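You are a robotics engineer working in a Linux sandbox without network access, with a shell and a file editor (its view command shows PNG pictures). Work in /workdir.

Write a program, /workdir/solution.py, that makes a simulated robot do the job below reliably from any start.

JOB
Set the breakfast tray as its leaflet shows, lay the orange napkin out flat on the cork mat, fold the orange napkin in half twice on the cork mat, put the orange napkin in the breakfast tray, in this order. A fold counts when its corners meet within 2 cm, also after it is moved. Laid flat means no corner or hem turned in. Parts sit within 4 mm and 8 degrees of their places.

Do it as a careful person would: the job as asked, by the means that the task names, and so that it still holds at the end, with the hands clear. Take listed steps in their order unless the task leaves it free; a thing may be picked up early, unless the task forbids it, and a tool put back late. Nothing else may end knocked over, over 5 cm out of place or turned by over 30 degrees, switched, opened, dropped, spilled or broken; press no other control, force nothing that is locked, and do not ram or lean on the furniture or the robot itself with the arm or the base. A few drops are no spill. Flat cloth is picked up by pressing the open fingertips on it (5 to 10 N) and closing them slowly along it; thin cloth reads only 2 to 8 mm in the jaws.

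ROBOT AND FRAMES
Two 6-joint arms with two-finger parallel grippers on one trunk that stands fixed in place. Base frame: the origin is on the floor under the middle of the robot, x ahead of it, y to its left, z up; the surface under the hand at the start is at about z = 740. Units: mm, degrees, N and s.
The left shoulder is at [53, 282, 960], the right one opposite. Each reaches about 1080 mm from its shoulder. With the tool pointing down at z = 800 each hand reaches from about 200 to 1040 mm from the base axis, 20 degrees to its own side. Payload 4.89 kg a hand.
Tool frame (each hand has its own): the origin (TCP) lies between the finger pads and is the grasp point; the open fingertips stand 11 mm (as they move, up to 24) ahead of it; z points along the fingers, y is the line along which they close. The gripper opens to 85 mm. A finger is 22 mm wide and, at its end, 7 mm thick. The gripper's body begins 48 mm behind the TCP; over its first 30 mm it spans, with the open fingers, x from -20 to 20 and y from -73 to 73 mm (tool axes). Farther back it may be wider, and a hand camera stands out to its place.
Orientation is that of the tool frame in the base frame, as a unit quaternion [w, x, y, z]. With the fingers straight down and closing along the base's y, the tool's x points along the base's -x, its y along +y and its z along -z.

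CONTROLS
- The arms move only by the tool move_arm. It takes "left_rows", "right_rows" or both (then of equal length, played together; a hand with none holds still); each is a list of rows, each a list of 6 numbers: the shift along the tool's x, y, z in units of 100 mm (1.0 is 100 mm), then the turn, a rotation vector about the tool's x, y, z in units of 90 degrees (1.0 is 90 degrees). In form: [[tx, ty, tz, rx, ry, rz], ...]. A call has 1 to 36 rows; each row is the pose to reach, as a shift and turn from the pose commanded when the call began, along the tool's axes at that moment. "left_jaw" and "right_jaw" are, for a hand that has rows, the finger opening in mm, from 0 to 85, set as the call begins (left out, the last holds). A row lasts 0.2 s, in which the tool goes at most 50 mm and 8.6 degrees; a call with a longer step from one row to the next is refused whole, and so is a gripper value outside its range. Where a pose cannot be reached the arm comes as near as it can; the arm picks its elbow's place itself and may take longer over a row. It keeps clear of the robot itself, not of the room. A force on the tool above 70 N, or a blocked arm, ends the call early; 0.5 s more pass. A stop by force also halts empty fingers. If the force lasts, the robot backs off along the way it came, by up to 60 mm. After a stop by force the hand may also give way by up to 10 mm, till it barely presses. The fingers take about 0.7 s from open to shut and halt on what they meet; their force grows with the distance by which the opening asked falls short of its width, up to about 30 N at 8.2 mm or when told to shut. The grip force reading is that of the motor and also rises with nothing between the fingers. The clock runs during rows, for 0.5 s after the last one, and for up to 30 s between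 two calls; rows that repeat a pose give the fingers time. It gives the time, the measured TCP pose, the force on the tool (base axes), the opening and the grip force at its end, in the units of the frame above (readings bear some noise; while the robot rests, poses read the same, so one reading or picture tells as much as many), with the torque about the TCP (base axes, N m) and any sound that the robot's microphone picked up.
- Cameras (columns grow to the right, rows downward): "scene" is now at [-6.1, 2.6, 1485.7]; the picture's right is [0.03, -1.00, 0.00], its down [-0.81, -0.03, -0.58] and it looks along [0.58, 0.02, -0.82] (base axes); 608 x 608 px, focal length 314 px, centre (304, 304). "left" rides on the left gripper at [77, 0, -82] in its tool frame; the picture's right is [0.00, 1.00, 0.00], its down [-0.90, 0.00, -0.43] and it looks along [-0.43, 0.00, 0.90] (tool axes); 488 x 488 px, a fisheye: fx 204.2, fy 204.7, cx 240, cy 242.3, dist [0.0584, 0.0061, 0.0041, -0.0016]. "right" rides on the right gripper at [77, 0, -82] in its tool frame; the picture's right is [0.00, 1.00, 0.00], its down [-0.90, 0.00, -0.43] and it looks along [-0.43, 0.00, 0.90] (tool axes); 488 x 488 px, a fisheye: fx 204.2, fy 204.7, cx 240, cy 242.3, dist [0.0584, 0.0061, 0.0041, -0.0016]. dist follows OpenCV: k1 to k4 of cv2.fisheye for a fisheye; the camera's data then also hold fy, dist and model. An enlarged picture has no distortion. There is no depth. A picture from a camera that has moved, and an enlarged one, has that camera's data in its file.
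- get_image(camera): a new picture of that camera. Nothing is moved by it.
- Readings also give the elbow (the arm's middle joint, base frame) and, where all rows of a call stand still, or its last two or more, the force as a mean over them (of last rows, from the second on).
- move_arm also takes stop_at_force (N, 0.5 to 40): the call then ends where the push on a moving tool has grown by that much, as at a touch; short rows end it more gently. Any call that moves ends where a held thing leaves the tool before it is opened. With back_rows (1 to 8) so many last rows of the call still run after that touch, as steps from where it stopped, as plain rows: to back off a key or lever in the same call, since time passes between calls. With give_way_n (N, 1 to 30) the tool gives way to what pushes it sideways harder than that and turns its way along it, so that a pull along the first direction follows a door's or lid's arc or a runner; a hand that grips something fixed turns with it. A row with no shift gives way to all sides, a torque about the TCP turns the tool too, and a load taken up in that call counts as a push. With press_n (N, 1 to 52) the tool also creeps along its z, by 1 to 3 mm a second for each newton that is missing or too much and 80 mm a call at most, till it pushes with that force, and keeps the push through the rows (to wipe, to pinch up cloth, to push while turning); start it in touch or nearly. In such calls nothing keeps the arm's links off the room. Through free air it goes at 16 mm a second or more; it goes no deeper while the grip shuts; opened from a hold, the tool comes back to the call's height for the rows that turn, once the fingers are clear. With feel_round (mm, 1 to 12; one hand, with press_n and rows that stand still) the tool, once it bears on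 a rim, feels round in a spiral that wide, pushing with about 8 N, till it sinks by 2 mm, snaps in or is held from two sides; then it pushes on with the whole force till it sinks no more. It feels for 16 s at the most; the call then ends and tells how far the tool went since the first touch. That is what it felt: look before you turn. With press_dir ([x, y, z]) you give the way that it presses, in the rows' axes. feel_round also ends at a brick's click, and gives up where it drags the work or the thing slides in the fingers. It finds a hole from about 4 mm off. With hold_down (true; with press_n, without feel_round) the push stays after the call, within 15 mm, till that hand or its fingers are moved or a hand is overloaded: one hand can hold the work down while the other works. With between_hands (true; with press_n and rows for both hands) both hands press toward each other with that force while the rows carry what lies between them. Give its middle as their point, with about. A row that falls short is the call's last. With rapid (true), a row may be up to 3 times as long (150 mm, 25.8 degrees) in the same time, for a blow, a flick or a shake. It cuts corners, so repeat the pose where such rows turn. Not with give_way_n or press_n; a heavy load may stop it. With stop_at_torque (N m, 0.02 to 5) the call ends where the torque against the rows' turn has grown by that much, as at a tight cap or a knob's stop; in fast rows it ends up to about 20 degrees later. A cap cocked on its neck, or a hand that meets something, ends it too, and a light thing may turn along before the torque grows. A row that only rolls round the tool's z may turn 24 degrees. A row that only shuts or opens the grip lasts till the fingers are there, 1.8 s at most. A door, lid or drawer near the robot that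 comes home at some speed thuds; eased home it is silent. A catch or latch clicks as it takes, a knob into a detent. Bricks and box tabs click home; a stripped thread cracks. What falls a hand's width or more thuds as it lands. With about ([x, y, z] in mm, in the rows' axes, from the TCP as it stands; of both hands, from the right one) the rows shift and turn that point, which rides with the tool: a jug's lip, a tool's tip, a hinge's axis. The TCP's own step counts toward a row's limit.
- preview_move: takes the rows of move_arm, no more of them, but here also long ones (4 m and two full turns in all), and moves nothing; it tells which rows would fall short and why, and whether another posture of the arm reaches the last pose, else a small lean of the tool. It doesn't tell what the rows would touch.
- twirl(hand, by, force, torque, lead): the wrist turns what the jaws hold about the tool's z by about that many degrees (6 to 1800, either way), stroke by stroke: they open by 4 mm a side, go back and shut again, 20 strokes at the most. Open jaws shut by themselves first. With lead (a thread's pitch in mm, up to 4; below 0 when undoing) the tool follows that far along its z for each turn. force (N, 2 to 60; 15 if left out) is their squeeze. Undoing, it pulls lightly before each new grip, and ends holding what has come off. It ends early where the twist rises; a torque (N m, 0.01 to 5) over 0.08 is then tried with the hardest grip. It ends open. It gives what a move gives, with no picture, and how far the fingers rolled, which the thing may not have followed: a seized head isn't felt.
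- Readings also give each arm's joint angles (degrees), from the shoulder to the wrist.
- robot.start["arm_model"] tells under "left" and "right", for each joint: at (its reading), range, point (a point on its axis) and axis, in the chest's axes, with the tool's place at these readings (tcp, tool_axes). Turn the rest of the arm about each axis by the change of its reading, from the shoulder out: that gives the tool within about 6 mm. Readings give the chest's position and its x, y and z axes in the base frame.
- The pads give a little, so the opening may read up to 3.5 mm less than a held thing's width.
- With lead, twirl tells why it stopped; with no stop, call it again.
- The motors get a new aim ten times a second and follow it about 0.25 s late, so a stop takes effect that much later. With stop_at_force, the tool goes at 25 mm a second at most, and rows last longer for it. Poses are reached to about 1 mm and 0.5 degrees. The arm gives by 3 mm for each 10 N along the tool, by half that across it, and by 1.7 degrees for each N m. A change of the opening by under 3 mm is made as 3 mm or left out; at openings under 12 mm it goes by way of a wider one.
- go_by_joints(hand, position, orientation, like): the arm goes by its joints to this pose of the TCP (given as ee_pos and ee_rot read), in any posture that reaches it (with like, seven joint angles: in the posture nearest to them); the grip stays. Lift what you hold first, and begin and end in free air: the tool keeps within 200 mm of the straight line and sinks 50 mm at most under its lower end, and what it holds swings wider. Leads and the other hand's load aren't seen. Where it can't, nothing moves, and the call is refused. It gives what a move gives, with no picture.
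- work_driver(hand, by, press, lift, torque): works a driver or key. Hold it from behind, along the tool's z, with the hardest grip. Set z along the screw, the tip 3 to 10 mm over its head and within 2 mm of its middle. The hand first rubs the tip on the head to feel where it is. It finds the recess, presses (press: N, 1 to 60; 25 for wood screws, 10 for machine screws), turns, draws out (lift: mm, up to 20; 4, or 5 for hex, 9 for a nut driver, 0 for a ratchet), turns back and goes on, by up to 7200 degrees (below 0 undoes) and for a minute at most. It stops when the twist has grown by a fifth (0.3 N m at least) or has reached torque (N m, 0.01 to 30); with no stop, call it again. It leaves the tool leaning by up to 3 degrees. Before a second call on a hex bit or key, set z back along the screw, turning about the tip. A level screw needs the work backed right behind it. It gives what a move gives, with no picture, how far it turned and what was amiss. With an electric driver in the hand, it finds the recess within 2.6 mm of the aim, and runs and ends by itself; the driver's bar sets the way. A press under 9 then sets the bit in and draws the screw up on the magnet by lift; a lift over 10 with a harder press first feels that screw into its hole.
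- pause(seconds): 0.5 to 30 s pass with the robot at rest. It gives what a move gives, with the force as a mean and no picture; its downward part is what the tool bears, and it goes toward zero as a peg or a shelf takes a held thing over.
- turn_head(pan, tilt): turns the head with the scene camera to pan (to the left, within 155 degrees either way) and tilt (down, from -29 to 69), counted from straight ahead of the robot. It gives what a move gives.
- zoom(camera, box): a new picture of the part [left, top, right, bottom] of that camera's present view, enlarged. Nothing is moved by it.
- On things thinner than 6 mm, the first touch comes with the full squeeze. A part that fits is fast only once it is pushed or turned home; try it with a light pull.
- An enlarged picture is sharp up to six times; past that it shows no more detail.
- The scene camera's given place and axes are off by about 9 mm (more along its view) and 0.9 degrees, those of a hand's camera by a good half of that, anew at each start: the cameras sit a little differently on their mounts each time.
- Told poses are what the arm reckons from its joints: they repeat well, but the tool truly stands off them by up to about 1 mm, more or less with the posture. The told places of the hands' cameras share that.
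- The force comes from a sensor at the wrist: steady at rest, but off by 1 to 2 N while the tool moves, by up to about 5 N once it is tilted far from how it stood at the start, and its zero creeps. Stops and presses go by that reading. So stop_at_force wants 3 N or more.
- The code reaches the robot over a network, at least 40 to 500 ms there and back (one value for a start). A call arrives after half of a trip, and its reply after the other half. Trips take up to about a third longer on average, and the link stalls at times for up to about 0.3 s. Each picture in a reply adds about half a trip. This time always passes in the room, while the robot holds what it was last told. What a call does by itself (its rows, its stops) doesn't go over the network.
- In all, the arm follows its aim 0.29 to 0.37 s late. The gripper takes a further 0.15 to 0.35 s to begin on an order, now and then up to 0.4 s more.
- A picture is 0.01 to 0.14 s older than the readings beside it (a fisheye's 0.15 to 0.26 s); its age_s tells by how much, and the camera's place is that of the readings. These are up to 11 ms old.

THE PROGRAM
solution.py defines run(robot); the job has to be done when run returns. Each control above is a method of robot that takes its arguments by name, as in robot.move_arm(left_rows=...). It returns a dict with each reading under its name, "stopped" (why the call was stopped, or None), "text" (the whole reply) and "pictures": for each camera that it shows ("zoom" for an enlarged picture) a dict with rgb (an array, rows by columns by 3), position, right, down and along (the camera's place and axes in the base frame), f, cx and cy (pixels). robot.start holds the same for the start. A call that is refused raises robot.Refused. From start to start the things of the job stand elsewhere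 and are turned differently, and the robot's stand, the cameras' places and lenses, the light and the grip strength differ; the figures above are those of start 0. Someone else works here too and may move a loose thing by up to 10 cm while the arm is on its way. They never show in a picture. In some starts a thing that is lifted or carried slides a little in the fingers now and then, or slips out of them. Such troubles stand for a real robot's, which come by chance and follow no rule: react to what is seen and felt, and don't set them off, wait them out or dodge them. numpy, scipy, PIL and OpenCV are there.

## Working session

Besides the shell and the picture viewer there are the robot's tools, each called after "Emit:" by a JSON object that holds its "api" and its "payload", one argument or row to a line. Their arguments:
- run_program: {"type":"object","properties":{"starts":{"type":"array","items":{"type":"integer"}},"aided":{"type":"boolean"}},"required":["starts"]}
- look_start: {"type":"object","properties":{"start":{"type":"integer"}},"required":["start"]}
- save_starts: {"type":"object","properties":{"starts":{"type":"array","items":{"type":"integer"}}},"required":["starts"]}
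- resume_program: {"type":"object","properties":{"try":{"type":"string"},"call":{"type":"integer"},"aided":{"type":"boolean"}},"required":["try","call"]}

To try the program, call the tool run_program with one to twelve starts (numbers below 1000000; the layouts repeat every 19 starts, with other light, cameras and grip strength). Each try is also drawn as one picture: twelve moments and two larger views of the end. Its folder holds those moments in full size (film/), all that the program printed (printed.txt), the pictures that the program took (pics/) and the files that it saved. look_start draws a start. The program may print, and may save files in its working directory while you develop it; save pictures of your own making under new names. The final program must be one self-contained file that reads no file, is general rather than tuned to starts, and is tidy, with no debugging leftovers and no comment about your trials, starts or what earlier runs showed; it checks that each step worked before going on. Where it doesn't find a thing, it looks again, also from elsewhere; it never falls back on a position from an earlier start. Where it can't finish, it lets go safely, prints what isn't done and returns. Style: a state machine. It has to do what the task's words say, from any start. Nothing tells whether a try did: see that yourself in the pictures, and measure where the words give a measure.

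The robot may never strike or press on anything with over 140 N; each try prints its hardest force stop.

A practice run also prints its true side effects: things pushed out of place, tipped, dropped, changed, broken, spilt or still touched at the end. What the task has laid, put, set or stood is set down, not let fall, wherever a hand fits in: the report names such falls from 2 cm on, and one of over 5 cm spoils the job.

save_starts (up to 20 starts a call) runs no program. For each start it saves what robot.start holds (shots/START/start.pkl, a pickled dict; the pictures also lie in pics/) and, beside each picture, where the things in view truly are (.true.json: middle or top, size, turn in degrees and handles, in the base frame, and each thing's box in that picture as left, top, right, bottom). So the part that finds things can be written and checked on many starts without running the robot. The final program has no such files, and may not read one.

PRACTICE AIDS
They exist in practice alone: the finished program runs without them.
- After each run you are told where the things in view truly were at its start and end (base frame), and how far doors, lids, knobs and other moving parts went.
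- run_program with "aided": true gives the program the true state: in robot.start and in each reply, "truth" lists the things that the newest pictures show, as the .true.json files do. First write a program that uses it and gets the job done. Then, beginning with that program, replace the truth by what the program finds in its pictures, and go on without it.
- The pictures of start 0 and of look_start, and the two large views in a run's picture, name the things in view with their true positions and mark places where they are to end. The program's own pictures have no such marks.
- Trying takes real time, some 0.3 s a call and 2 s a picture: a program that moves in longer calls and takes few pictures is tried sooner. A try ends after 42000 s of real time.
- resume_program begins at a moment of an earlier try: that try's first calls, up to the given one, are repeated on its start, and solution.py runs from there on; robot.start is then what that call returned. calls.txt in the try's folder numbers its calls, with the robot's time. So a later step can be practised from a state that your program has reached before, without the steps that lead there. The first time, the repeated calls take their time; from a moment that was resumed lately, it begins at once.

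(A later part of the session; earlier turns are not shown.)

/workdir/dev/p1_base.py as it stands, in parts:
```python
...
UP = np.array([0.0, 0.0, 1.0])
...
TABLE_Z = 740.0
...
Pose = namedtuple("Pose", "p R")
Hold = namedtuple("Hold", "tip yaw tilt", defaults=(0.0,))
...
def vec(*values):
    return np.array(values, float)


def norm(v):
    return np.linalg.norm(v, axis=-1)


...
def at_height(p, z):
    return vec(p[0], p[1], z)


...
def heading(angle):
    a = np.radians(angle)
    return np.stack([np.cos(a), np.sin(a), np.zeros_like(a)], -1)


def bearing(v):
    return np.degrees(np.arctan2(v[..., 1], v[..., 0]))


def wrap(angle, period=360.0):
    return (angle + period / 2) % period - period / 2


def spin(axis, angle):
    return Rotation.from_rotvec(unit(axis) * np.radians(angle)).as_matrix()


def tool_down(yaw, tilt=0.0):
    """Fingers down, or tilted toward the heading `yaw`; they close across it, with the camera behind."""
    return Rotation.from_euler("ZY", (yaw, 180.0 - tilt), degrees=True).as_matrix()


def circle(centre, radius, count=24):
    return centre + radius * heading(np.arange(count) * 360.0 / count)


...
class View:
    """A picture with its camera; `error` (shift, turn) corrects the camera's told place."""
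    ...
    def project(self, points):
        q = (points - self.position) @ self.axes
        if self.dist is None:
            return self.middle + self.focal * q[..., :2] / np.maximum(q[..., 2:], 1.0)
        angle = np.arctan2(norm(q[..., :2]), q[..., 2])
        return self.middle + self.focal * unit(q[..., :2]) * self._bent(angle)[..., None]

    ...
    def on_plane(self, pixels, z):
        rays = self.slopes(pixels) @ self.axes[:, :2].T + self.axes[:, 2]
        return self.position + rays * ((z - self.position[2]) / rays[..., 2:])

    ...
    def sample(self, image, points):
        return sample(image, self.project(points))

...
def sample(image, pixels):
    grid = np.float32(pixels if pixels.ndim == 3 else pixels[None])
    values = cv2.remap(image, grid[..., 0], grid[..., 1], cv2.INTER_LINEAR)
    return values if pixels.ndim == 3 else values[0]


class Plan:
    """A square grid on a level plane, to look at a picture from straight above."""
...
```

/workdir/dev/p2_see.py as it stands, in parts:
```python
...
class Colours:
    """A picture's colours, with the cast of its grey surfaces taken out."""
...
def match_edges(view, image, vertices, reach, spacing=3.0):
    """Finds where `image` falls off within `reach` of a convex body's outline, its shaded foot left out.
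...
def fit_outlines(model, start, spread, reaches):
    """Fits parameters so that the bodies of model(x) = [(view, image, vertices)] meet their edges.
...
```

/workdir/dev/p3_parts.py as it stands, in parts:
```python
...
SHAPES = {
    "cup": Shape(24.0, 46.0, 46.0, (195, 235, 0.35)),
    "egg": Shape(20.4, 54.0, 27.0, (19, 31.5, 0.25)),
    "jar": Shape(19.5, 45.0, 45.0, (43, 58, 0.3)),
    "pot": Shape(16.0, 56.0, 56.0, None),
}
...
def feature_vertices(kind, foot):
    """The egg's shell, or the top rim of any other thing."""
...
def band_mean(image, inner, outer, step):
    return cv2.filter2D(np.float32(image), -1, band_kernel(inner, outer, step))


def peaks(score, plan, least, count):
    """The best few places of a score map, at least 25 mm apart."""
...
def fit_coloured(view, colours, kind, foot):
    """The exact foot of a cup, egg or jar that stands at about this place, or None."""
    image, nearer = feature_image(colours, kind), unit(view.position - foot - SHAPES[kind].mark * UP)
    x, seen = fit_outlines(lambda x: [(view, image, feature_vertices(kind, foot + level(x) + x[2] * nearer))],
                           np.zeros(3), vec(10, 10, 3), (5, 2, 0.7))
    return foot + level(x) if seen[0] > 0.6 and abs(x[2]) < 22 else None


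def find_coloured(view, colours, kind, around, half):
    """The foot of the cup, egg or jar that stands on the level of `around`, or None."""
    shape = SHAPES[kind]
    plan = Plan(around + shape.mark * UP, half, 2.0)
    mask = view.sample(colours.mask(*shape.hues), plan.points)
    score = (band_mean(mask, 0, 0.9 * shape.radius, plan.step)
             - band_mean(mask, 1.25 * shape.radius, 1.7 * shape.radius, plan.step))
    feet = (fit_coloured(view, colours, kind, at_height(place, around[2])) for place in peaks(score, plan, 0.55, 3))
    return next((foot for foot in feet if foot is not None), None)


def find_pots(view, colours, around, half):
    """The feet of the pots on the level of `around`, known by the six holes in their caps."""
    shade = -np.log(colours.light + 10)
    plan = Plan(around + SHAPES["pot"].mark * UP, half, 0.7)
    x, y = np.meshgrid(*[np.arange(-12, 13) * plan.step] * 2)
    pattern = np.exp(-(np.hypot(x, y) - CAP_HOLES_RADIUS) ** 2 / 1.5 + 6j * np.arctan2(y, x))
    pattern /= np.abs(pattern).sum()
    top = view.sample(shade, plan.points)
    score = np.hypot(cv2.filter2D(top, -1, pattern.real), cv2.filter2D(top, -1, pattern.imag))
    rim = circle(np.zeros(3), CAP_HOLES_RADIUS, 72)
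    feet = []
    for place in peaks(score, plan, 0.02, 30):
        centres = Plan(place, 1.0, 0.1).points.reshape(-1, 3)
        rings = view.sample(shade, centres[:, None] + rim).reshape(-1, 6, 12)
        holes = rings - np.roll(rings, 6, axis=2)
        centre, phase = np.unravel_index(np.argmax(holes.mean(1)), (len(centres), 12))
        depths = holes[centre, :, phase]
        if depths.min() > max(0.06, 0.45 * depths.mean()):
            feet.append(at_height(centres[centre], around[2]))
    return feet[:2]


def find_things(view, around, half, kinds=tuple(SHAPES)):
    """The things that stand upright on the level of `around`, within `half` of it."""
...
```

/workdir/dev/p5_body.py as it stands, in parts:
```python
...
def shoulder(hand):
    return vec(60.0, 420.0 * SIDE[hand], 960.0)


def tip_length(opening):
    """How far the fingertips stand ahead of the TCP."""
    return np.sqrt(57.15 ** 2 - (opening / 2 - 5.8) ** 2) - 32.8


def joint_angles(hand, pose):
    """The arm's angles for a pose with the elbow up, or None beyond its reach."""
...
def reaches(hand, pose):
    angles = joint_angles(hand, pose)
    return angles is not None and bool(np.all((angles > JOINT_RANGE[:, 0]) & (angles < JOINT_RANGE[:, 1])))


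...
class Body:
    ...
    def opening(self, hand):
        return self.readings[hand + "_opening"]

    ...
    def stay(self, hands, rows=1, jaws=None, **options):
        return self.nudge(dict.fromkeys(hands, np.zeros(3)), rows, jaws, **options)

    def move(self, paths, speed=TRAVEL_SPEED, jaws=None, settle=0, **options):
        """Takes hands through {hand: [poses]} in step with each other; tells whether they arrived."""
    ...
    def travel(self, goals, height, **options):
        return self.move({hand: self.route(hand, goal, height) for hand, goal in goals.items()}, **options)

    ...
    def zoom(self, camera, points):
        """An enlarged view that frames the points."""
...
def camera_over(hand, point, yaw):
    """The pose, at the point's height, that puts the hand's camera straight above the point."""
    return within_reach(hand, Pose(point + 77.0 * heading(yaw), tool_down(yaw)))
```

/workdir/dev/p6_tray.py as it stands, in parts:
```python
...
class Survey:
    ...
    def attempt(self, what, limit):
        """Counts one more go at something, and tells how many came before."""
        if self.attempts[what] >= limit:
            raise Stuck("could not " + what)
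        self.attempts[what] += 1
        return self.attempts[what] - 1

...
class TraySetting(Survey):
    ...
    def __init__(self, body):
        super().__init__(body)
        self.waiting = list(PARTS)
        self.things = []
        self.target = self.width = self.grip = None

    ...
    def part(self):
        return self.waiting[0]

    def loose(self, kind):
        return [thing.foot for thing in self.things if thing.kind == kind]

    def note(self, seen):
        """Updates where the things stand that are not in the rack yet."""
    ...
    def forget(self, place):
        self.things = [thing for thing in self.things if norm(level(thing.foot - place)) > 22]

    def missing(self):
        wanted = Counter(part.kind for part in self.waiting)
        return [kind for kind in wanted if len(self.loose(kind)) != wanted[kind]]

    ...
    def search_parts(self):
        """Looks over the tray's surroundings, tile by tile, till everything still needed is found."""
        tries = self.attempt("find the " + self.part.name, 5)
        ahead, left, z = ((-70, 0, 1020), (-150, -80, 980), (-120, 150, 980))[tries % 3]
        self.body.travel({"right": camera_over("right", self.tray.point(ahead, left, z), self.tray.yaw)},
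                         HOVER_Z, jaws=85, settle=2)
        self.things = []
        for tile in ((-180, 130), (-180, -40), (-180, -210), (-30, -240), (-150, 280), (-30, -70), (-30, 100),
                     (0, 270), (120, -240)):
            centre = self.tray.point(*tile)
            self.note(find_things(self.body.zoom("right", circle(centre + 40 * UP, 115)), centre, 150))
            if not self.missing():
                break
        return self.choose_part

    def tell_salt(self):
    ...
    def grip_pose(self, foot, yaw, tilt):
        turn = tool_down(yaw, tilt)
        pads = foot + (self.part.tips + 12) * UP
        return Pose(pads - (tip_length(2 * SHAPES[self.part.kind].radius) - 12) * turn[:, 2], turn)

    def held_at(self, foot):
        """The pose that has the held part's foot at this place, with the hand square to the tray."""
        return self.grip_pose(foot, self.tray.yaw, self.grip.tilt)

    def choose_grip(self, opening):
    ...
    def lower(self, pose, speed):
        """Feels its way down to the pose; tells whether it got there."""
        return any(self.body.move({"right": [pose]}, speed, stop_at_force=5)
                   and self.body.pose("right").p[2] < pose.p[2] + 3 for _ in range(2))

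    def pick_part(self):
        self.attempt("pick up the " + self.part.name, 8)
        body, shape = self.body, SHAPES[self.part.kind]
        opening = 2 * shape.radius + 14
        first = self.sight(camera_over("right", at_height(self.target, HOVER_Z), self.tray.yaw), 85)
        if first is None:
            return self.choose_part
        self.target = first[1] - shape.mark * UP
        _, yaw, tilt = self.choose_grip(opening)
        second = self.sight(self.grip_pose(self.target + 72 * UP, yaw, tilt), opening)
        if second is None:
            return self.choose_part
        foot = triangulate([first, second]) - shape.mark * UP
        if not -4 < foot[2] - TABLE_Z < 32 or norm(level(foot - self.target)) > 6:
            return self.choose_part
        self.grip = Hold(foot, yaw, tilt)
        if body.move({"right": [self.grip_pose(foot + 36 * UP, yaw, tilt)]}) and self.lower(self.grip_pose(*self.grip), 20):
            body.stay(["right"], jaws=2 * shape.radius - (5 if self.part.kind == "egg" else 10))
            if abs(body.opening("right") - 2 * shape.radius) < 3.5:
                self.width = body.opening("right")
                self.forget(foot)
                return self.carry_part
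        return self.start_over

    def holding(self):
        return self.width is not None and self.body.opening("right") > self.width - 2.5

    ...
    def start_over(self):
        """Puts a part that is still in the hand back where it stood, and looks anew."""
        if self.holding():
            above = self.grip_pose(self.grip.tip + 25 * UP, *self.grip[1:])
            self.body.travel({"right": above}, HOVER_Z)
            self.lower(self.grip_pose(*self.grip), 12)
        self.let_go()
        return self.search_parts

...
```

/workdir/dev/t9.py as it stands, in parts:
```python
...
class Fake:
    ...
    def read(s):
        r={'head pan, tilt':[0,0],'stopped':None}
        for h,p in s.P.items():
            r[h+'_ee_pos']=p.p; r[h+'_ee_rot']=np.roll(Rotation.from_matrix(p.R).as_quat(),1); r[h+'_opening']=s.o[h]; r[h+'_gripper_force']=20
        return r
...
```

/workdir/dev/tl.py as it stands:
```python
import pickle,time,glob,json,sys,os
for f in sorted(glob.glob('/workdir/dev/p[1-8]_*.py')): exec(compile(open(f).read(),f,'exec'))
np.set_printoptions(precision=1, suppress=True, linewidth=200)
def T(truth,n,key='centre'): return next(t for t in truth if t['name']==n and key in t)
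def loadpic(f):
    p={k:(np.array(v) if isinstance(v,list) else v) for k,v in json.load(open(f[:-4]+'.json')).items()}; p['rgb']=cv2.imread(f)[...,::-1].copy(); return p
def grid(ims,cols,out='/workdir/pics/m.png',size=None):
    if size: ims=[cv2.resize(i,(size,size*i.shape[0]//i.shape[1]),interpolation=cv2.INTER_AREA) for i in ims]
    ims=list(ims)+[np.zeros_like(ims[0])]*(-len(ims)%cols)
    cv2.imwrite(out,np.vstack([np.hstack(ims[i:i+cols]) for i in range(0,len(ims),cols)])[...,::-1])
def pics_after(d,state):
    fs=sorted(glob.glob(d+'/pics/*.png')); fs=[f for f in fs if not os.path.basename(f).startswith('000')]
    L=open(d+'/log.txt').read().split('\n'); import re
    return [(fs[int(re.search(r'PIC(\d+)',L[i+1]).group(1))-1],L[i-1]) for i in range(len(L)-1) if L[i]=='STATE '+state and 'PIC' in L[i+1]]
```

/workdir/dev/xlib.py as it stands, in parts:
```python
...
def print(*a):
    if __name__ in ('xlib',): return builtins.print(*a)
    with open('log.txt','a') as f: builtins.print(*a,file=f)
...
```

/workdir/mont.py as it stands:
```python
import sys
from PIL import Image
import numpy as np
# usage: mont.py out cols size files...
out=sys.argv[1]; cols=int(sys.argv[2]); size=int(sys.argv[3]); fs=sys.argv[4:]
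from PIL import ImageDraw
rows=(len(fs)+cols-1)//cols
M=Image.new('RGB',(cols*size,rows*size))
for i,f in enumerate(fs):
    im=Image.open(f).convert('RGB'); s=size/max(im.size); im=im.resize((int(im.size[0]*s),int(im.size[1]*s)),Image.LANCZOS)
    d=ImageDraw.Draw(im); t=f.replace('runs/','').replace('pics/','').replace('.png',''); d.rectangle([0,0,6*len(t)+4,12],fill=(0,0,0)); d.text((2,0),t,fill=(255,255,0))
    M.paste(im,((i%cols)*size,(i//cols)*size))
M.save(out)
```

Emit:
{"api": "run_program", "payload": {
  "starts": [20,22,23,26,27,29,30,32,33,35],
  "aided": true
}}

```text
start 20: the program ran to its end; ended at 313 s after 170 calls; force stops 0; side effects: none; picture: runs/038_start20/film.png
truly, at the start (base frame, mm): egg cup middle [499.0, -271.0, 763.0], turned -81.0 degrees; boiled egg middle [517.0, -383.0, 771.0], turned -94.0 degrees; salt pot middle [513.0, -181.0, 768.0], turned -163.0 degrees; pepper pot middle [530.0, -61.0, 768.0], turned -5.0 degrees; little jam jar middle [514.0, -457.0, 762.0], turned 66.0 degrees; orange napkin middle [657.0, 454.0, 758.0], its own corners [[615.0, 467.0, 745.0], [640.0, 379.0, 741.0], [657.0, 536.0, 756.0], [644.0, 545.0, 741.0]], 20% lying open; cork mat top [663.0, 175.0, 743.0], turned -90.0 degrees; breakfast tray top [688.0, -170.0, 746.0], turned -90.0 degrees; breakfast tray middle [688.0, -210.0, 752.0], turned -90.0 degrees; egg ring middle [517.0, -383.0, 746.0], turned -94.0 degrees; breakfast tray leaflet middle [981.0, -174.0, 873.0], turned -92.0 degrees
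truly, at the end (base frame, mm): egg cup middle [767.0, -331.0, 769.0], turned -80.0 degrees; boiled egg middle [768.0, -331.0, 798.0], turned -94.0 degrees; salt pot middle [656.0, -330.0, 774.0], turned -167.0 degrees; pepper pot middle [604.0, -329.0, 774.0], turned -7.0 degrees; little jam jar middle [710.0, -330.0, 768.0], turned 60.0 degrees; orange napkin middle [657.0, 454.0, 758.0], its own corners [[615.0, 467.0, 745.0], [640.0, 379.0, 741.0], [657.0, 536.0, 756.0], [644.0, 545.0, 741.0]], 20% lying open; cork mat top [663.0, 175.0, 743.0], turned -90.0 degrees; breakfast tray top [687.0, -170.0, 746.0], turned -90.0 degrees; breakfast tray middle [687.0, -210.0, 752.0], turned -90.0 degrees; breakfast tray leaflet middle [981.0, -174.0, 873.0], turned -92.0 degrees; egg ring middle [517.0, -384.0, 746.0], turned -95.0 degrees

start 22: the program ran to its end; ended at 284 s after 147 calls; force stops 0; side effects: none; picture: runs/038_start22/film.png
truly, at the start (base frame, mm): egg cup middle [571.0, -322.0, 763.0], turned 68.0 degrees; boiled egg middle [647.0, -475.0, 771.0], turned -109.0 degrees; salt pot middle [564.0, -122.0, 768.0], turned -96.0 degrees; pepper pot middle [552.0, -205.0, 768.0], turned -65.0 degrees; little jam jar middle [554.0, -532.0, 762.0], turned -89.0 degrees; orange napkin middle [789.0, 429.0, 760.0], its own corners [[772.0, 451.0, 741.0], [758.0, 347.0, 742.0], [908.0, 485.0, 741.0], [837.0, 514.0, 741.0]], 26% lying open; cork mat top [713.0, 125.0, 743.0], turned -90.0 degrees; breakfast tray top [738.0, -220.0, 746.0], turned -90.0 degrees; egg ring middle [647.0, -475.0, 746.0], turned -109.0 degrees; breakfast tray middle [738.0, -260.0, 752.0], turned -90.0 degrees
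truly, at the end (base frame, mm): egg cup middle [819.0, -380.0, 769.0], turned 72.0 degrees; boiled egg middle [819.0, -380.0, 797.0], turned -108.0 degrees; salt pot middle [708.0, -380.0, 774.0], turned -97.0 degrees; pepper pot middle [655.0, -380.0, 774.0], turned -64.0 degrees; little jam jar middle [761.0, -380.0, 768.0], turned -90.0 degrees; orange napkin middle [789.0, 429.0, 760.0], its own corners [[772.0, 451.0, 741.0], [758.0, 347.0, 742.0], [908.0, 485.0, 741.0], [837.0, 514.0, 741.0]], 26% lying open; cork mat top [713.0, 125.0, 743.0], turned -90.0 degrees; breakfast tray top [738.0, -220.0, 746.0], turned -90.0 degrees; breakfast tray middle [738.0, -260.0, 752.0], turned -90.0 degrees; breakfast tray leaflet middle [1030.0, -212.0, 873.0], turned -92.0 degrees; egg ring middle [647.0, -475.0, 746.0], turned -109.0 degrees

start 23: the program ran to its end; ended at 229 s after 154 calls; force stops 0; side effects: none; picture: runs/038_start23/film.png
truly, at the start (base frame, mm): egg cup middle [506.0, -329.0, 763.0], turned -80.0 degrees; boiled egg middle [517.0, -405.0, 771.0], turned -71.0 degrees; salt pot middle [478.0, -104.0, 768.0], turned 72.0 degrees; pepper pot middle [606.0, -481.0, 768.0], turned 123.0 degrees; little jam jar middle [509.0, -222.0, 762.0], turned -91.0 degrees; orange napkin middle [657.0, 467.0, 762.0], its own corners [[654.0, 504.0, 741.0], [619.0, 389.0, 741.0], [645.0, 459.0, 795.0], [721.0, 576.0, 741.0]], 23% lying open; cork mat top [663.0, 125.0, 743.0], turned -90.0 degrees; breakfast tray top [688.0, -220.0, 746.0], turned -90.0 degrees; breakfast tray middle [688.0, -260.0, 752.0], turned -90.0 degrees; egg ring middle [517.0, -405.0, 746.0], turned -71.0 degrees; breakfast tray leaflet middle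 [961.0, -266.0, 873.0], turned -96.0 degrees
truly, at the end (base frame, mm): egg cup middle [769.0, -380.0, 769.0], turned -100.0 degrees; boiled egg middle [769.0, -380.0, 797.0], turned -72.0 degrees; salt pot middle [657.0, -380.0, 774.0], turned 72.0 degrees; pepper pot middle [604.0, -379.0, 774.0], turned 123.0 degrees; little jam jar middle [713.0, -380.0, 768.0], turned -92.0 degrees; orange napkin middle [657.0, 467.0, 762.0], its own corners [[654.0, 504.0, 741.0], [619.0, 389.0, 741.0], [645.0, 459.0, 795.0], [721.0, 576.0, 741.0]], 23% lying open; cork mat top [663.0, 125.0, 743.0], turned -90.0 degrees; breakfast tray top [688.0, -220.0, 746.0], turned -90.0 degrees; breakfast tray middle [688.0, -260.0, 752.0], turned -90.0 degrees; breakfast tray leaflet middle [961.0, -266.0, 873.0], turned -96.0 degrees; egg ring middle [517.0, -406.0, 746.0], turned -72.0 degrees

start 26: the program ran to its end; ended at 226 s after 154 calls; force stops 0; side effects: none; picture: runs/038_start26/film.png
truly, at the start (base frame, mm): egg cup middle [556.0, -425.0, 763.0], turned -90.0 degrees; boiled egg middle [548.0, -316.0, 767.0], turned 102.0 degrees; salt pot middle [523.0, -228.0, 768.0], turned -170.0 degrees; pepper pot middle [577.0, -231.0, 768.0], turned 34.0 degrees; little jam jar middle [612.0, -629.0, 762.0], turned -178.0 degrees; orange napkin middle [715.0, 349.0, 760.0], its own corners [[705.0, 367.0, 741.0], [676.0, 255.0, 743.0], [681.0, 328.0, 787.0], [772.0, 451.0, 741.0]], 22% lying open; cork mat top [713.0, 25.0, 743.0], turned -90.0 degrees; breakfast tray top [738.0, -320.0, 746.0], turned -90.0 degrees; egg ring middle [556.0, -502.0, 746.0], turned -90.0 degrees; breakfast tray middle [738.0, -360.0, 752.0], turned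 -90.0 degrees
truly, at the end (base frame, mm): egg cup middle [820.0, -480.0, 769.0], turned -61.0 degrees; boiled egg middle [820.0, -480.0, 797.0], turned 102.0 degrees; salt pot middle [707.0, -480.0, 774.0], turned -170.0 degrees; pepper pot middle [654.0, -480.0, 774.0], turned 34.0 degrees; little jam jar middle [761.0, -480.0, 768.0], turned -178.0 degrees; orange napkin middle [715.0, 349.0, 760.0], its own corners [[705.0, 367.0, 741.0], [676.0, 255.0, 743.0], [681.0, 328.0, 787.0], [772.0, 451.0, 741.0]], 22% lying open; cork mat top [713.0, 25.0, 743.0], turned -90.0 degrees; breakfast tray top [738.0, -320.0, 746.0], turned -90.0 degrees; breakfast tray middle [738.0, -360.0, 752.0], turned -90.0 degrees; breakfast tray leaflet middle [1017.0, -345.0, 873.0], turned -93.0 degrees; egg ring middle [556.0, -502.0, 746.0], turned -90.0 degrees

start 27: the program ran to its end; ended at 229 s after 153 calls; force stops 0; side effects: none; picture: runs/038_start27/film.png
truly, at the start (base frame, mm): egg cup middle [521.0, -323.0, 763.0], turned -87.0 degrees; boiled egg middle [601.0, -479.0, 767.0], turned 123.0 degrees; salt pot middle [511.0, -108.0, 768.0], turned 158.0 degrees; pepper pot middle [503.0, -185.0, 768.0], turned -158.0 degrees; little jam jar middle [469.0, -261.0, 762.0], turned 179.0 degrees; orange napkin middle [659.0, 465.0, 761.0], its own corners [[627.0, 489.0, 742.0], [659.0, 382.0, 741.0], [742.0, 444.0, 750.0], [662.0, 570.0, 741.0]], 22% lying open; cork mat top [663.0, 125.0, 743.0], turned -90.0 degrees; breakfast tray top [688.0, -220.0, 746.0], turned -90.0 degrees; breakfast tray middle [688.0, -260.0, 752.0], turned -90.0 degrees; egg ring middle [506.0, -402.0, 746.0], turned -90.0 degrees
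truly, at the end (base frame, mm): egg cup middle [767.0, -380.0, 769.0], turned -86.0 degrees; boiled egg middle [767.0, -380.0, 797.0], turned 123.0 degrees; salt pot middle [655.0, -380.0, 774.0], turned 157.0 degrees; pepper pot middle [602.0, -379.0, 774.0], turned -158.0 degrees; little jam jar middle [709.0, -380.0, 768.0], turned 179.0 degrees; orange napkin middle [659.0, 465.0, 761.0], its own corners [[627.0, 489.0, 742.0], [659.0, 382.0, 741.0], [742.0, 444.0, 750.0], [662.0, 570.0, 741.0]], 22% lying open; cork mat top [663.0, 125.0, 743.0], turned -90.0 degrees; breakfast tray top [687.0, -220.0, 746.0], turned -90.0 degrees; breakfast tray middle [687.0, -260.0, 752.0], turned -90.0 degrees; egg ring middle [506.0, -402.0, 746.0], turned -90.0 degrees; breakfast tray leaflet middle [1007.0, -173.0, 873.0], turned -88.0 degrees

start 29: the program ran to its end; ended at 275 s after 207 calls; force stops 0; side effects: none; picture: runs/038_start29/film.png
truly, at the start (base frame, mm): egg cup middle [304.0, -320.0, 763.0], turned -86.0 degrees; boiled egg middle [357.0, -513.0, 767.0], turned -100.0 degrees; salt pot middle [276.0, -90.0, 768.0], turned -67.0 degrees; pepper pot middle [273.0, -212.0, 768.0], turned 132.0 degrees; little jam jar middle [332.0, -235.0, 762.0], turned -95.0 degrees; orange napkin middle [418.0, 458.0, 762.0], its own corners [[398.0, 476.0, 741.0], [432.0, 374.0, 743.0], [368.0, 499.0, 754.0], [418.0, 560.0, 741.0]], 17% lying open; cork mat top [463.0, 125.0, 743.0], turned -90.0 degrees; breakfast tray top [488.0, -220.0, 746.0], turned -90.0 degrees; breakfast tray middle [488.0, -260.0, 752.0], turned -90.0 degrees; breakfast tray leaflet middle [796.0, -88.0, 873.0], turned -82.0 degrees; egg ring middle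 [306.0, -402.0, 746.0], turned -90.0 degrees
truly, at the end (base frame, mm): egg cup middle [569.0, -379.0, 769.0], turned -86.0 degrees; boiled egg middle [569.0, -379.0, 797.0], turned -103.0 degrees; salt pot middle [458.0, -380.0, 774.0], turned -66.0 degrees; pepper pot middle [405.0, -379.0, 774.0], turned 132.0 degrees; little jam jar middle [511.0, -380.0, 768.0], turned -99.0 degrees; orange napkin middle [418.0, 458.0, 762.0], its own corners [[398.0, 476.0, 741.0], [432.0, 374.0, 743.0], [368.0, 499.0, 754.0], [418.0, 560.0, 741.0]], 17% lying open; cork mat top [463.0, 125.0, 743.0], turned -90.0 degrees; breakfast tray top [488.0, -220.0, 746.0], turned -90.0 degrees; breakfast tray middle [488.0, -260.0, 752.0], turned -90.0 degrees; egg ring middle [306.0, -402.0, 746.0], turned -90.0 degrees; breakfast tray leaflet middle [796.0, -88.0, 873.0], turned -82.0 degrees

start 30: the program ran to its end; ended at 125 s after 101 calls; force stops 0; side effects: none; picture: runs/038_start30/film.png
truly, at the start (base frame, mm): egg cup middle [749.0, -420.0, 763.0], turned -77.0 degrees; boiled egg middle [675.0, -278.0, 767.0], turned -47.0 degrees; salt pot middle [633.0, -57.0, 768.0], turned -101.0 degrees; pepper pot middle [627.0, -119.0, 768.0], turned -100.0 degrees; little jam jar middle [645.0, -186.0, 762.0], turned -13.0 degrees; orange napkin middle [843.0, 474.0, 759.0], its own corners [[812.0, 479.0, 743.0], [851.0, 384.0, 742.0], [792.0, 528.0, 764.0], [805.0, 546.0, 741.0]], 20% lying open; cork mat top [813.0, 175.0, 743.0], turned -90.0 degrees; breakfast tray top [838.0, -170.0, 746.0], turned -90.0 degrees; egg ring middle [656.0, -352.0, 746.0], turned -90.0 degrees; breakfast tray middle [838.0, -210.0, 752.0], turned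 -90.0 degrees
truly, at the end (base frame, mm): egg cup middle [919.0, -329.0, 769.0], turned -27.0 degrees; boiled egg middle [630.0, -254.0, 760.0], turned -145.0 degrees; salt pot middle [633.0, -57.0, 768.0], turned -101.0 degrees; pepper pot middle [627.0, -119.0, 768.0], turned -100.0 degrees; little jam jar middle [645.0, -186.0, 762.0], turned -13.0 degrees; orange napkin middle [843.0, 474.0, 759.0], its own corners [[812.0, 479.0, 743.0], [851.0, 384.0, 742.0], [792.0, 528.0, 764.0], [805.0, 546.0, 741.0]], 20% lying open; cork mat top [813.0, 175.0, 743.0], turned -90.0 degrees; breakfast tray top [838.0, -170.0, 746.0], turned -90.0 degrees; breakfast tray middle [838.0, -210.0, 752.0], turned -90.0 degrees; breakfast tray leaflet middle [1103.0, -239.0, 873.0], turned -94.0 degrees; egg ring middle [656.0, -352.0, 746.0], turned -90.0 degrees
 search_parts
    tries = self.attempt("find the " + self.part.name, 5)
  File "solution.py", line 811, in attempt
    raise Stuck("could not " + what)
<run_path>.Stuck: could not find the boiled egg

start 32: the program ran to its end; ended at 214 s after 145 calls; force stops 0; side effects: none; picture: runs/038_start32/film.png
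truly, at the start (base frame, mm): egg cup middle [676.0, -323.0, 763.0], turned -90.0 degrees; boiled egg middle [697.0, -495.0, 767.0], turned 25.0 degrees; salt pot middle [614.0, -178.0, 768.0], turned -75.0 degrees; pepper pot middle [650.0, -85.0, 768.0], turned -9.0 degrees; little jam jar middle [674.0, -253.0, 762.0], turned -64.0 degrees; orange napkin middle [879.0, 426.0, 762.0], its own corners [[844.0, 438.0, 743.0], [888.0, 346.0, 742.0], [842.0, 396.0, 780.0], [838.0, 506.0, 741.0]], 18% lying open; cork mat top [813.0, 125.0, 743.0], turned -90.0 degrees; breakfast tray top [838.0, -220.0, 746.0], turned -90.0 degrees; egg ring middle [656.0, -402.0, 746.0], turned -90.0 degrees; breakfast tray middle [838.0, -260.0, 752.0], turned -90.0 degrees
truly, at the end (base frame, mm): egg cup middle [919.0, -380.0, 769.0], turned -132.0 degrees; boiled egg middle [920.0, -380.0, 797.0], turned 21.0 degrees; salt pot middle [807.0, -379.0, 774.0], turned -76.0 degrees; pepper pot middle [754.0, -379.0, 774.0], turned -10.0 degrees; little jam jar middle [861.0, -379.0, 768.0], turned -64.0 degrees; orange napkin middle [879.0, 426.0, 762.0], its own corners [[844.0, 438.0, 743.0], [888.0, 346.0, 742.0], [842.0, 396.0, 780.0], [838.0, 506.0, 741.0]], 18% lying open; cork mat top [813.0, 125.0, 743.0], turned -90.0 degrees; breakfast tray top [838.0, -220.0, 746.0], turned -90.0 degrees; breakfast tray middle [838.0, -260.0, 752.0], turned -90.0 degrees; egg ring middle [656.0, -402.0, 746.0], turned -90.0 degrees; breakfast tray leaflet middle [1134.0, -116.0, 873.0], turned -95.0 degrees

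start 33: the program ran to its end; ended at 281 s after 190 calls; force stops 0; side effects: none; picture: runs/038_start33/film.png
truly, at the start (base frame, mm): egg cup middle [248.0, -669.0, 763.0], turned -108.0 degrees; boiled egg middle [295.0, -572.0, 767.0], turned 139.0 degrees; salt pot middle [380.0, -494.0, 768.0], turned -135.0 degrees; pepper pot middle [352.0, -542.0, 768.0], turned -121.0 degrees; little jam jar middle [320.0, -634.0, 762.0], turned -144.0 degrees; orange napkin middle [854.0, -250.0, 763.0], its own corners [[865.0, -211.0, 741.0], [785.0, -297.0, 743.0], [850.0, -216.0, 767.0], [958.0, -195.0, 741.0]], 20% lying open; cork mat top [663.0, -486.0, 743.0], turned -135.0 degrees; egg ring middle [180.0, -748.0, 746.0], turned -135.0 degrees; breakfast tray middle [409.0, -776.0, 752.0], turned -135.0 degrees; lemon square middle [18.0, -1167.0, 762.0], turned -137.0 degrees; brownie middle [-52.0, -1096.0, 762.0], turned -132.0 degrees; breakfast tray leaflet middle [596.0, -1009.0, 873.0], turned -132.0 degrees; cooling board middle [-47.0, -1162.0, 745.0], turned -135.0 degrees
truly, at the end (base frame, mm): egg cup middle [380.0, -918.0, 769.0], turned -110.0 degrees; boiled egg middle [380.0, -918.0, 797.0], turned 119.0 degrees; salt pot middle [301.0, -838.0, 774.0], turned -106.0 degrees; pepper pot middle [263.0, -800.0, 774.0], turned -123.0 degrees; little jam jar middle [340.0, -877.0, 768.0], turned -144.0 degrees; orange napkin middle [854.0, -250.0, 763.0], its own corners [[865.0, -211.0, 741.0], [785.0, -297.0, 743.0], [850.0, -216.0, 767.0], [958.0, -195.0, 741.0]], 20% lying open; cork mat top [663.0, -486.0, 743.0], turned -135.0 degrees; breakfast tray top [436.0, -747.0, 746.0], turned -135.0 degrees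; breakfast tray middle [408.0, -776.0, 752.0], turned -135.0 degrees; breakfast tray leaflet middle [596.0, -1009.0, 873.0], turned -132.0 degrees; egg ring middle [180.0, -748.0, 746.0], turned -135.0 degrees

start 35: the program ran to its end; ended at 203 s after 134 calls; force stops 0; side effects: none; picture: runs/038_start35/film.png
truly, at the start (base frame, mm): egg cup middle [662.0, -385.0, 763.0], turned -93.0 degrees; boiled egg middle [661.0, -507.0, 771.0], turned -78.0 degrees; salt pot middle [605.0, -87.0, 768.0], turned -94.0 degrees; pepper pot middle [677.0, -233.0, 768.0], turned 162.0 degrees; little jam jar middle [641.0, -306.0, 762.0], turned -81.0 degrees; orange napkin middle [854.0, 369.0, 760.0], its own corners [[823.0, 384.0, 741.0], [879.0, 289.0, 741.0], [840.0, 369.0, 776.0], [837.0, 489.0, 741.0]], 23% lying open; cork mat top [813.0, 75.0, 743.0], turned -90.0 degrees; breakfast tray top [838.0, -270.0, 746.0], turned -90.0 degrees; breakfast tray middle [838.0, -310.0, 752.0], turned -90.0 degrees; egg ring middle [661.0, -507.0, 746.0], turned -78.0 degrees
truly, at the end (base frame, mm): egg cup middle [918.0, -430.0, 769.0], turned -94.0 degrees; boiled egg middle [918.0, -430.0, 797.0], turned -77.0 degrees; salt pot middle [806.0, -430.0, 774.0], turned -94.0 degrees; pepper pot middle [753.0, -429.0, 774.0], turned 162.0 degrees; little jam jar middle [860.0, -430.0, 768.0], turned -81.0 degrees; orange napkin middle [854.0, 369.0, 760.0], its own corners [[823.0, 384.0, 741.0], [879.0, 289.0, 741.0], [840.0, 369.0, 776.0], [837.0, 489.0, 741.0]], 23% lying open; cork mat top [813.0, 75.0, 743.0], turned -90.0 degrees; breakfast tray top [837.0, -270.0, 746.0], turned -90.0 degrees; breakfast tray middle [837.0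, -310.0, 752.0], turned -90.0 degrees; breakfast tray leaflet middle [1118.0, -328.0, 873.0], turned -94.0 degrees; egg ring middle [661.0, -507.0, 746.0], turned -77.0 degrees
```

```bash
cd /workdir && python3 sm.py 038 | sed 's/choose //g; s/([.0-9]*)//g; s/pick carry seat check/OK/g; s/pick carry seat!S check/OKs/g'
```

```text
038_start20   [170 312.0s r639  searchs OK OK pick carry seat!S!S check tell_salt pick carry seat!S!S check pick carry!L start_over searchs OK find
038_start22   [147 282.7s r531  searchs pick start_over searchs OK OK OK tell_salt OK OKs find
038_start23   [154 228.4s r490  searchs pick start_over searchs OK OK OK tell_salt OK OK find
038_start26   [154 226.3s r474  searchs pick!S!S start_over searchs OK OK OK tell_salt OK OK find
038_start27   [153 228.7s r486  searchs OKs OK OKs tell_salt OK OKs find
038_start29   [207 274.8s r595  searchs pick!S!S start_over searchs pick carry seat!S!S check pick carry!L start_over searchs OK pick carry!L start_over searchs OK searchs searchs tell_salt pick carry seat!S!S check pick carry seat!S!S check find
038_start30   [101 124.3s r285  searchs OK pick searchs searchs searchs searchs searchs searchsraise Stuck("could not " + what)<run_path>.Stuck: could not find the boiled egg
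038_start32   [145 214.1s r442  searchs OK OK OK searchs tell_salt OK OK find
038_start33   [190 280.4s r618  searchs OK OKs pick carry seat!S!S check searchs tell_salt OK OKs find
038_start35   [134 203.1s r431  searchs OK OK OK tell_salt pick carry seat!S!S check OK find
```

```bash
cd /workdir; ./lg 038_start30 | sed -n '/STATE carry_part/,$p' | grep -v "r=1 |" | head -36 | cut -c1-150; ./lg 038_start29 | grep -B2 -A0 "TEXT.*left the" | cut -c1-200;  ./lg 038_start20 | grep -B2 -A0 "TEXT.*left the"| cut -c1-200; grep -h -B1 "TEXT stopped" runs/038_*/log.txt | grep " M\[" | sed 's/.*| r//; s/ M.*//' | paste - - ; for s in 20 27 29 35; do echo -n "$s: "; grep -E "calibrate |refine_slab" runs/038_start$s/log.txt | sed 's/.*}, \[[^]]*\], //; s/.*refine_slab//; s/np.float64//; s/[][() ]//g' | tr '\n' ' '; echo; done
```

```text
STATE carry_part
 [31 50.1s] r=3 | r [750,-420,827] o47.6 g22.1 
 [32 53.6s] r=14 | r [907,-265,827] o47.6 g22.2 
 -> refine_slab ([839.28,-210.05,-0.12],np.float64(0.63))
 [35 57.3s] r=7 | r [920,-329,824] o47.6 g22.1 
STATE seat_part
 [36 59.5s] r=7 | r [919,-329,806] o47.6 g22.0 M[-0.02,0.01,0.02]
 [42 65.8s] stop_at_force=5 r=3 | r [920,-329,794] o47.6 g22.5 M[-0.02,-0.01,0]
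 [43 67.3s] r=1 r_jaw=62.0 | r [919,-329,793] o62.4 g0.0 M[-0.01,0.02,0]
 [44 69.1s] r=5 | r [919,-329,879] o62.4 g0.0 M[-0.05,0.02,-0.02]
STATE check_part
 SEAT [ 920. -329.7 746. ]
STATE choose_part
STATE pick_part
 [46 72.3s] r=8 r_jaw=85.0 | r [753,-278,880] o85.2 g0.1 
 -> find_things [('egg',[676,-278,740])]
 [48 75.7s] r=6 r_jaw=54.8 | r [676,-278,856] o55.2 g0.1 
 -> find_things []
STATE choose_part
STATE search_parts
 [50 79.4s] r=10 r_jaw=85.0 | r [846,-210,1019] o85.2 g0.1 
 -> find_things [('jar',[646,-186,740]),('pot',[633,-57,740]),('pot',[628,-119,740])]
 -> find_things [('jar',[646,-186,740]),('pot',[628,-119,740])]
 -> find_things []
 -> find_things []
 -> find_things [('pot',[633,-57,740])]
 -> find_things []
 -> find_things []
 -> find_things []
 -> find_things [('cup',[923,-332,740])]
STATE choose_part
STATE search_parts
 [60 88.4s] r=8 r_jaw=85.0 | r [766,-289,980] o85.2 g0.0 
 -> find_things [('jar',[646,-186,740]),('pot',[627,-119,740])]
 -> find_things [('jar',[646,-186,740])]
 -> find_things []
STATE carry_part
 [79 99.8s] r=3 | r [357,-513,825] o36.3 g0.0 
 TEXT stopped in row 3 (right hand): the held thing left the tool; the commanded pose is now the measured one
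--
STATE carry_part
 [109 148.1s] r=3 | r [332,-235,825] o29.1 g0.0 
 TEXT stopped in row 3 (right hand): the held thing left the tool; the commanded pose is now the measured one
STATE carry_part
 [119 227.0s] r=3 | r [530,-61,828] o22.1 g0.0 
 TEXT stopped in row 3 (right hand): the held thing left the tool; the commanded pose is now the measured one
 [711.1, -330.4, 798.0] o38.9 g21.3 F[1.0, 1.2, -0.4]	 [711.0, -330.5, 798.1] o38.9 g21.3 F[0.4, 1.1, 0.1]
 [656.3, -330.5, 797.9] o31.9 g21.4 F[0.8, 1.1, -0.1]	 [656.2, -330.5, 798.0] o31.9 g22.0 F[0.5, 1.6, 0.6]
 [655.7, -379.8, 795.7] o32.4 g33.7 F[-0.3, -0.9, 1.4]	 [769.9, -379.5, 794.8] o47.7 g23.7 F[0.1, 0.2, 0.1]
 [711.8, -379.5, 796.9] o38.8 g26.8 F[0.2, 0.0, -0.3]	 [602.2, -379.6, 796.1] o32.5 g27.2 F[0.8, 0.5, 1.0]
 [570.6, -379.0, 795.3] o47.7 g32.9 F[-1.1, 0.3, 0.3]	 [570.8, -378.9, 795.3] o47.7 g33.5 F[0.0, 0.1, 0.0]
 [457.2, -379.6, 796.7] o32.4 g30.8 F[0.5, 0.3, -0.2]	 [456.9, -379.7, 796.7] o32.4 g30.5 F[0.0, 0.2, 0.3]
 [406.4, -379.5, 796.6] o32.4 g30.0 F[0.8, -0.1, 0.4]	 [406.5, -379.5, 796.6] o32.4 g30.3 F[0.3, -0.1, 0.2]
 [382.4, -919.4, 816.5] o39.6 g14.3 F[-0.2, 0.5, 0.5]	 [340.0, -877.4, 797.6] o38.4 g23.7 F[0.6, -0.7, -0.2]
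 [340.0, -877.5, 797.4] o38.4 g24.5 F[0.7, -0.7, -0.5]	 [265.0, -801.5, 795.6] o32.0 g25.1 F[-0.1, -0.1, 0.3]
 [806.0, -430.5, 797.4] o32.3 g34.1 F[0.2, -0.1, 1.1]	 [806.0, -430.1, 797.4] o32.3 g34.6 F[-0.1, -0.6, 0.6]
20: 688.36,-211.33,0.04,1.0 687.74,-211.47,0.03,0.54 687.33,-211.12,-0.11,0.49 687.41,-211.46,-0.17,0.49 687.26,-211.38,-0.13,0.51 686.92,-211.38,-0.15,0.52 
27: 688.67,-260.04,0.15,1.0 687.51,-260.13,0.1,0.43 687.05,-259.95,0.0,0.37 687.08,-260.23,-0.07,0.36 686.21,-260.19,-0.24,0.42 686.49,-260.46,-0.28,0.48 
29: 488.42,-260.04,0.18,1.0 487.87,-259.92,0.15,0.46 487.94,-259.86,0.17,0.5 487.67,-259.86,0.17,0.47 487.75,-259.91,0.16,0.49 487.99,-259.94,0.16,0.43 
35: 838.14,-311.65,-0.09,1.0 838.01,-311.01,-0.15,0.77 837.85,-311.24,-0.18,0.75 838.11,-311.22,-0.18,0.75 837.58,-311.14,-0.31,0.76 837.46,-311.09,-0.31,0.76 
```

```bash
cd /workdir && python3 - <<'P'
def rep(s,a,b):
    assert a in s,a
    return s.replace(a,b)
p='dev/p3_parts.py'; s=open(p).read()
a=s.index('def find_coloured'); b=s.index('def find_pots')
s=s[:a]+'''def blobs(view, colours, shape, around, half):
    """The feet, on the level of `around`, of round patches with the shape's size and colour."""
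    plan = Plan(around + shape.mark * UP, half, 2.0)
    mask = view.sample(colours.mask(*shape.hues), plan.points)
    score = (band_mean(mask, 0, 0.9 * shape.radius, plan.step)
             - band_mean(mask, 1.25 * shape.radius, 1.7 * shape.radius, plan.step))
    return [at_height(place, around[2]) for place in peaks(score, plan, 0.55, 3)]


def find_coloured(view, colours, kind, around, half):
    """The foot of the cup, egg or jar that stands on the level of `around`, or None."""
    feet = (fit_coloured(view, colours, kind, foot) for foot in blobs(view, colours, SHAPES[kind], around, half))
    return next((foot for foot in feet if foot is not None), None)


def find_fallen_egg(view, around, half):
    """The middle of an egg that lies on its side, and the bearing of its blunt end; or None."""
    colours, egg = Colours(view.rgb), SHAPES["egg"]
    shell = feature_vertices("egg", -egg.mark * UP) @ spin(heading(90), 90)

    def model(x):
        return [(view, colours.warmth, at_height(x, around[2] + egg.radius) + shell @ spin(UP, -x[2]))]

    def misfit(x):
        (_, image, vertices), = model(x)
        weights, _, pixels, _ = match_edges(view, image, vertices, 1.5)
        return np.mean(norm(view.project(weights @ vertices) - pixels))

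    for foot in blobs(view, colours, egg._replace(mark=egg.radius), around, half):
        fits = [fit_outlines(model, at_height(foot, way), vec(10, 10, 60), (6, 3, 1)) for way in range(0, 360, 60)]
        good = [x for x, seen in fits if seen[0] > 0.65]
        if good:
            x = min(good, key=misfit)
            return at_height(x, around[2] + egg.radius), x[2]
    return None


'''+s[b:]
open(p,'w').write(s)
p='dev/p6_tray.py'; s=open(p).read()
s=rep(s,'''        self.things = []
        for tile in''','''        self.things, tiles = [], []
        for tile in''')
s=rep(s,'''            self.note(find_things(self.body.zoom("right", circle(centre + 40 * UP, 115)), centre, 150))
            if not self.missing():
                break
        return self.choose_part
''','''            tiles.append((self.body.zoom("right", circle(centre + 40 * UP, 115)), centre, 150))
            self.note(find_things(*tiles[-1]))
            if not self.missing():
                break
        if self.part.kind == "egg" and not self.loose("egg"):
            for middle, _ in filter(None, itertools.starmap(find_fallen_egg, tiles)):
                self.target = at_height(middle, TABLE_Z)
                return self.pick_fallen_egg
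        return self.choose_part
''')
s=rep(s,"self.target = self.width = self.grip = None","self.target = self.width = self.source = self.grip = None")
s=rep(s,'''        """The pose that has the held part's foot at this place, with the hand square to the tray."""
        return self.grip_pose(foot, self.tray.yaw, self.grip.tilt)
''','''        """The pose that has the held part upright, with its foot at this place."""
        return Pose(foot + self.grip.p, self.grip.R)
''')
a=s.index("        self.grip = Hold(foot, yaw, tilt)"); b=s.index("    def holding(self)")
s=s[:a]+'''        self.source, self.grip = self.grip_pose(foot, yaw, tilt), self.grip_pose(np.zeros(3), self.tray.yaw, tilt)
        return self.carry_part if self.grasp() else self.start_over

    def pick_fallen_egg(self):
        """Takes an egg that lies on its side, and turns it upright in the air."""
        self.attempt("stand the egg up again", 4)
        body, egg = self.body, SHAPES["egg"]
        body.travel({"right": camera_over("right", at_height(self.target, HOVER_Z), self.tray.yaw)},
                    HOVER_Z, jaws=2 * egg.radius + 12, settle=2)
        found = find_fallen_egg(body.zoom("right", circle(self.target + egg.radius * UP, 50)), self.target, 60)
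        if found is None:
            return self.search_parts
        middle, blunt = found

        def pose(place, yaw, tilt):
            turn = tool_down(yaw, tilt)
            return Pose(place - turn @ vec(-6, 0, tip_length(2 * egg.radius) - 5), turn)

        outward = bearing(middle - shoulder("right"))
        yaw = max((outward + wrap(blunt + flip - outward) for flip in (0, 180)),
                  key=lambda yaw: reaches("right", pose(middle, yaw, 20)))
        turns = np.linspace((yaw, 20), (self.tray.yaw + 125, -70), 8)
        self.source, self.grip = pose(middle, *turns[0]), pose(egg.mark * UP, *turns[-1])
        upright = (body.travel({"right": pose(middle + 70 * UP, *turns[0])}, HOVER_Z) and self.grasp()
                   and body.move({"right": [pose(middle + 55 * UP, *turn) for turn in turns]}, 80))
        return self.carry_part if upright else self.start_over

    def grasp(self):
        """Comes down on the part and grips it; tells whether the jaws have found its width."""
        body, width = self.body, 2 * SHAPES[self.part.kind].radius
        if body.move({"right": [Pose(self.source.p + 40 * UP, self.source.R)]}) and self.lower(self.source, 20):
            body.stay(["right"], jaws=width - (5 if self.part.kind == "egg" else 10))
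            if abs(body.opening("right") - width) < 3.5:
                self.width = body.opening("right")
                self.forget(self.target)
        return self.holding()

'''+s[b:]
s=rep(s,'''            above = self.grip_pose(self.grip.tip + 25 * UP, *self.grip[1:])
            self.body.travel({"right": above}, HOVER_Z)
            self.lower(self.grip_pose(*self.grip), 12)
''','''            self.body.travel({"right": Pose(self.source.p + 25 * UP, self.source.R)}, HOVER_Z)
            self.lower(self.source, 12)
''')
open(p,'w').write(s)
P
cat > dev/t10.py <<'P'
exec(open('/workdir/dev/tl.py').read())
d='/workdir/runs/038_start30'; e,m,t=pickle.load(open(d+'/cal.pkl','rb')); ims=[]
sh=feature_vertices("egg", -27 * UP) @ spin(heading(90), 90); print('widest at x',sh[np.argmax(sh[:,1])], sh[0])
for f in sorted(glob.glob(d+'/pics/*zoom.png'))[-45:-18]:
    v=View(loadpic(f),e['right']); t0=time.time(); r=find_fallen_egg(v,v.on_plane(vec(244,244),740),150)
    if r: print(f[-12:],r,'%.1fs'%(time.time()-t0)); x,y=v.project(r[0]); ims.append(cv2.resize(cv2.getRectSubPix(v.rgb,(130,130),(x,y)),(200,200)))
grid(ims[:5],5)
for x,y,yaw in ((569,-380,0),(919,-330,0),(919,-430,0),(719,-530,0),(380,-918,-45),(330,-400,0),(600,-250,0)):
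    print([joint_angles('right',Pose(vec(x,y,805),tool_down(yaw+a,-70))).round() for a in (125,)])
P
python3 dev/t10.py
```

```text
widest at x [ 0.  20.4 -0. ] [27. -0. -0.]
063_zoom.png (array([ 632.1, -255.5,  760.4]), np.float64(330.653524962282)) 0.2s
074_zoom.png (array([ 631.4, -255.5,  760.4]), np.float64(-26.917516172002784)) 0.2s
086_zoom.png (array([ 630.1, -255.1,  760.4]), np.float64(320.39725699662324)) 0.2s
087_zoom.png (array([ 630.2, -255.1,  760.4]), np.float64(320.2857788117517)) 0.2s
[array([  13.,   54.,  125.,  225.,  151., -139.])]
[array([  11.,   74.,   58.,  180.,  149., -143.])]
[array([   3.,   73.,   63.,  191.,  143., -151.])]
[array([  -6.,   59.,  106.,  226.,  135., -159.])]
[array([ -55.,   57.,  119.,  238.,  132., -161.])]
[array([  23.,   67.,  156.,  252.,  157., -121.])]
[array([  27.,   51.,  114.,  186.,  158., -113.])]
```

View /workdir/pics/m.png

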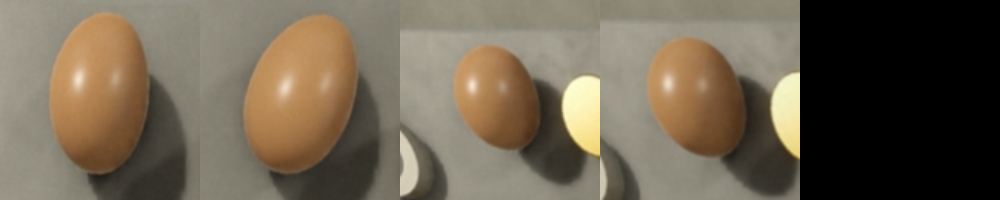

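```bash
cd /workdir; ls runs/035_*/c*z.jpg | tr '\n' ' ' | sed 's/runs.035_start//g'; python3 mont.py pics/m.png 5 260 $(ls runs/035_*/c*z.jpg | head -15); grep -h "RESULT fold_once" runs/035_*/log.txt | cut -c17-200
```

```text
0/c12z.jpg 0/c13z.jpg 0/c15z.jpg 15/c15z.jpg 15/c16z.jpg 15/c18z.jpg 3/c13z.jpg 3/c14z.jpg 3/c16z.jpg 4/c13z.jpg 4/c14z.jpg 4/c16z.jpg  sides [139.9 287.7 151.4 303.6] gaps [2.1 0.9 6.1 7.8] | open 0.49 top 765.0 z [744. 744. 744. 745.] d01,12,23,30,02,13 [  5.8 297.1   2.4 296.3 298.4 295. ]
 sides [149.1 294.8 147.1 303.3] gaps [1.9 1.4 4.2 9.1] | open 0.5 top 760.0 z [745. 744. 745. 744.] d01,12,23,30,02,13 [ 10.  294.9  11.1 294.9 302.1 287.9]
 sides [148.3 294.7 142.9 303.4] gaps [1.9 3.2 5.  5.4] | open 0.49 top 767.0 z [752. 744. 744. 756.] d01,12,23,30,02,13 [  9.2 297.8  18.1 292.1 293.7 296.5]
 sides [151.  294.1 150.1 301.2] gaps [2.  0.9 5.1 9.3] | open 0.51 top 757.0 z [744. 744. 744. 744.] d01,12,23,30,02,13 [  6.4 294.    7.1 290.7 296.3 288.5]
```

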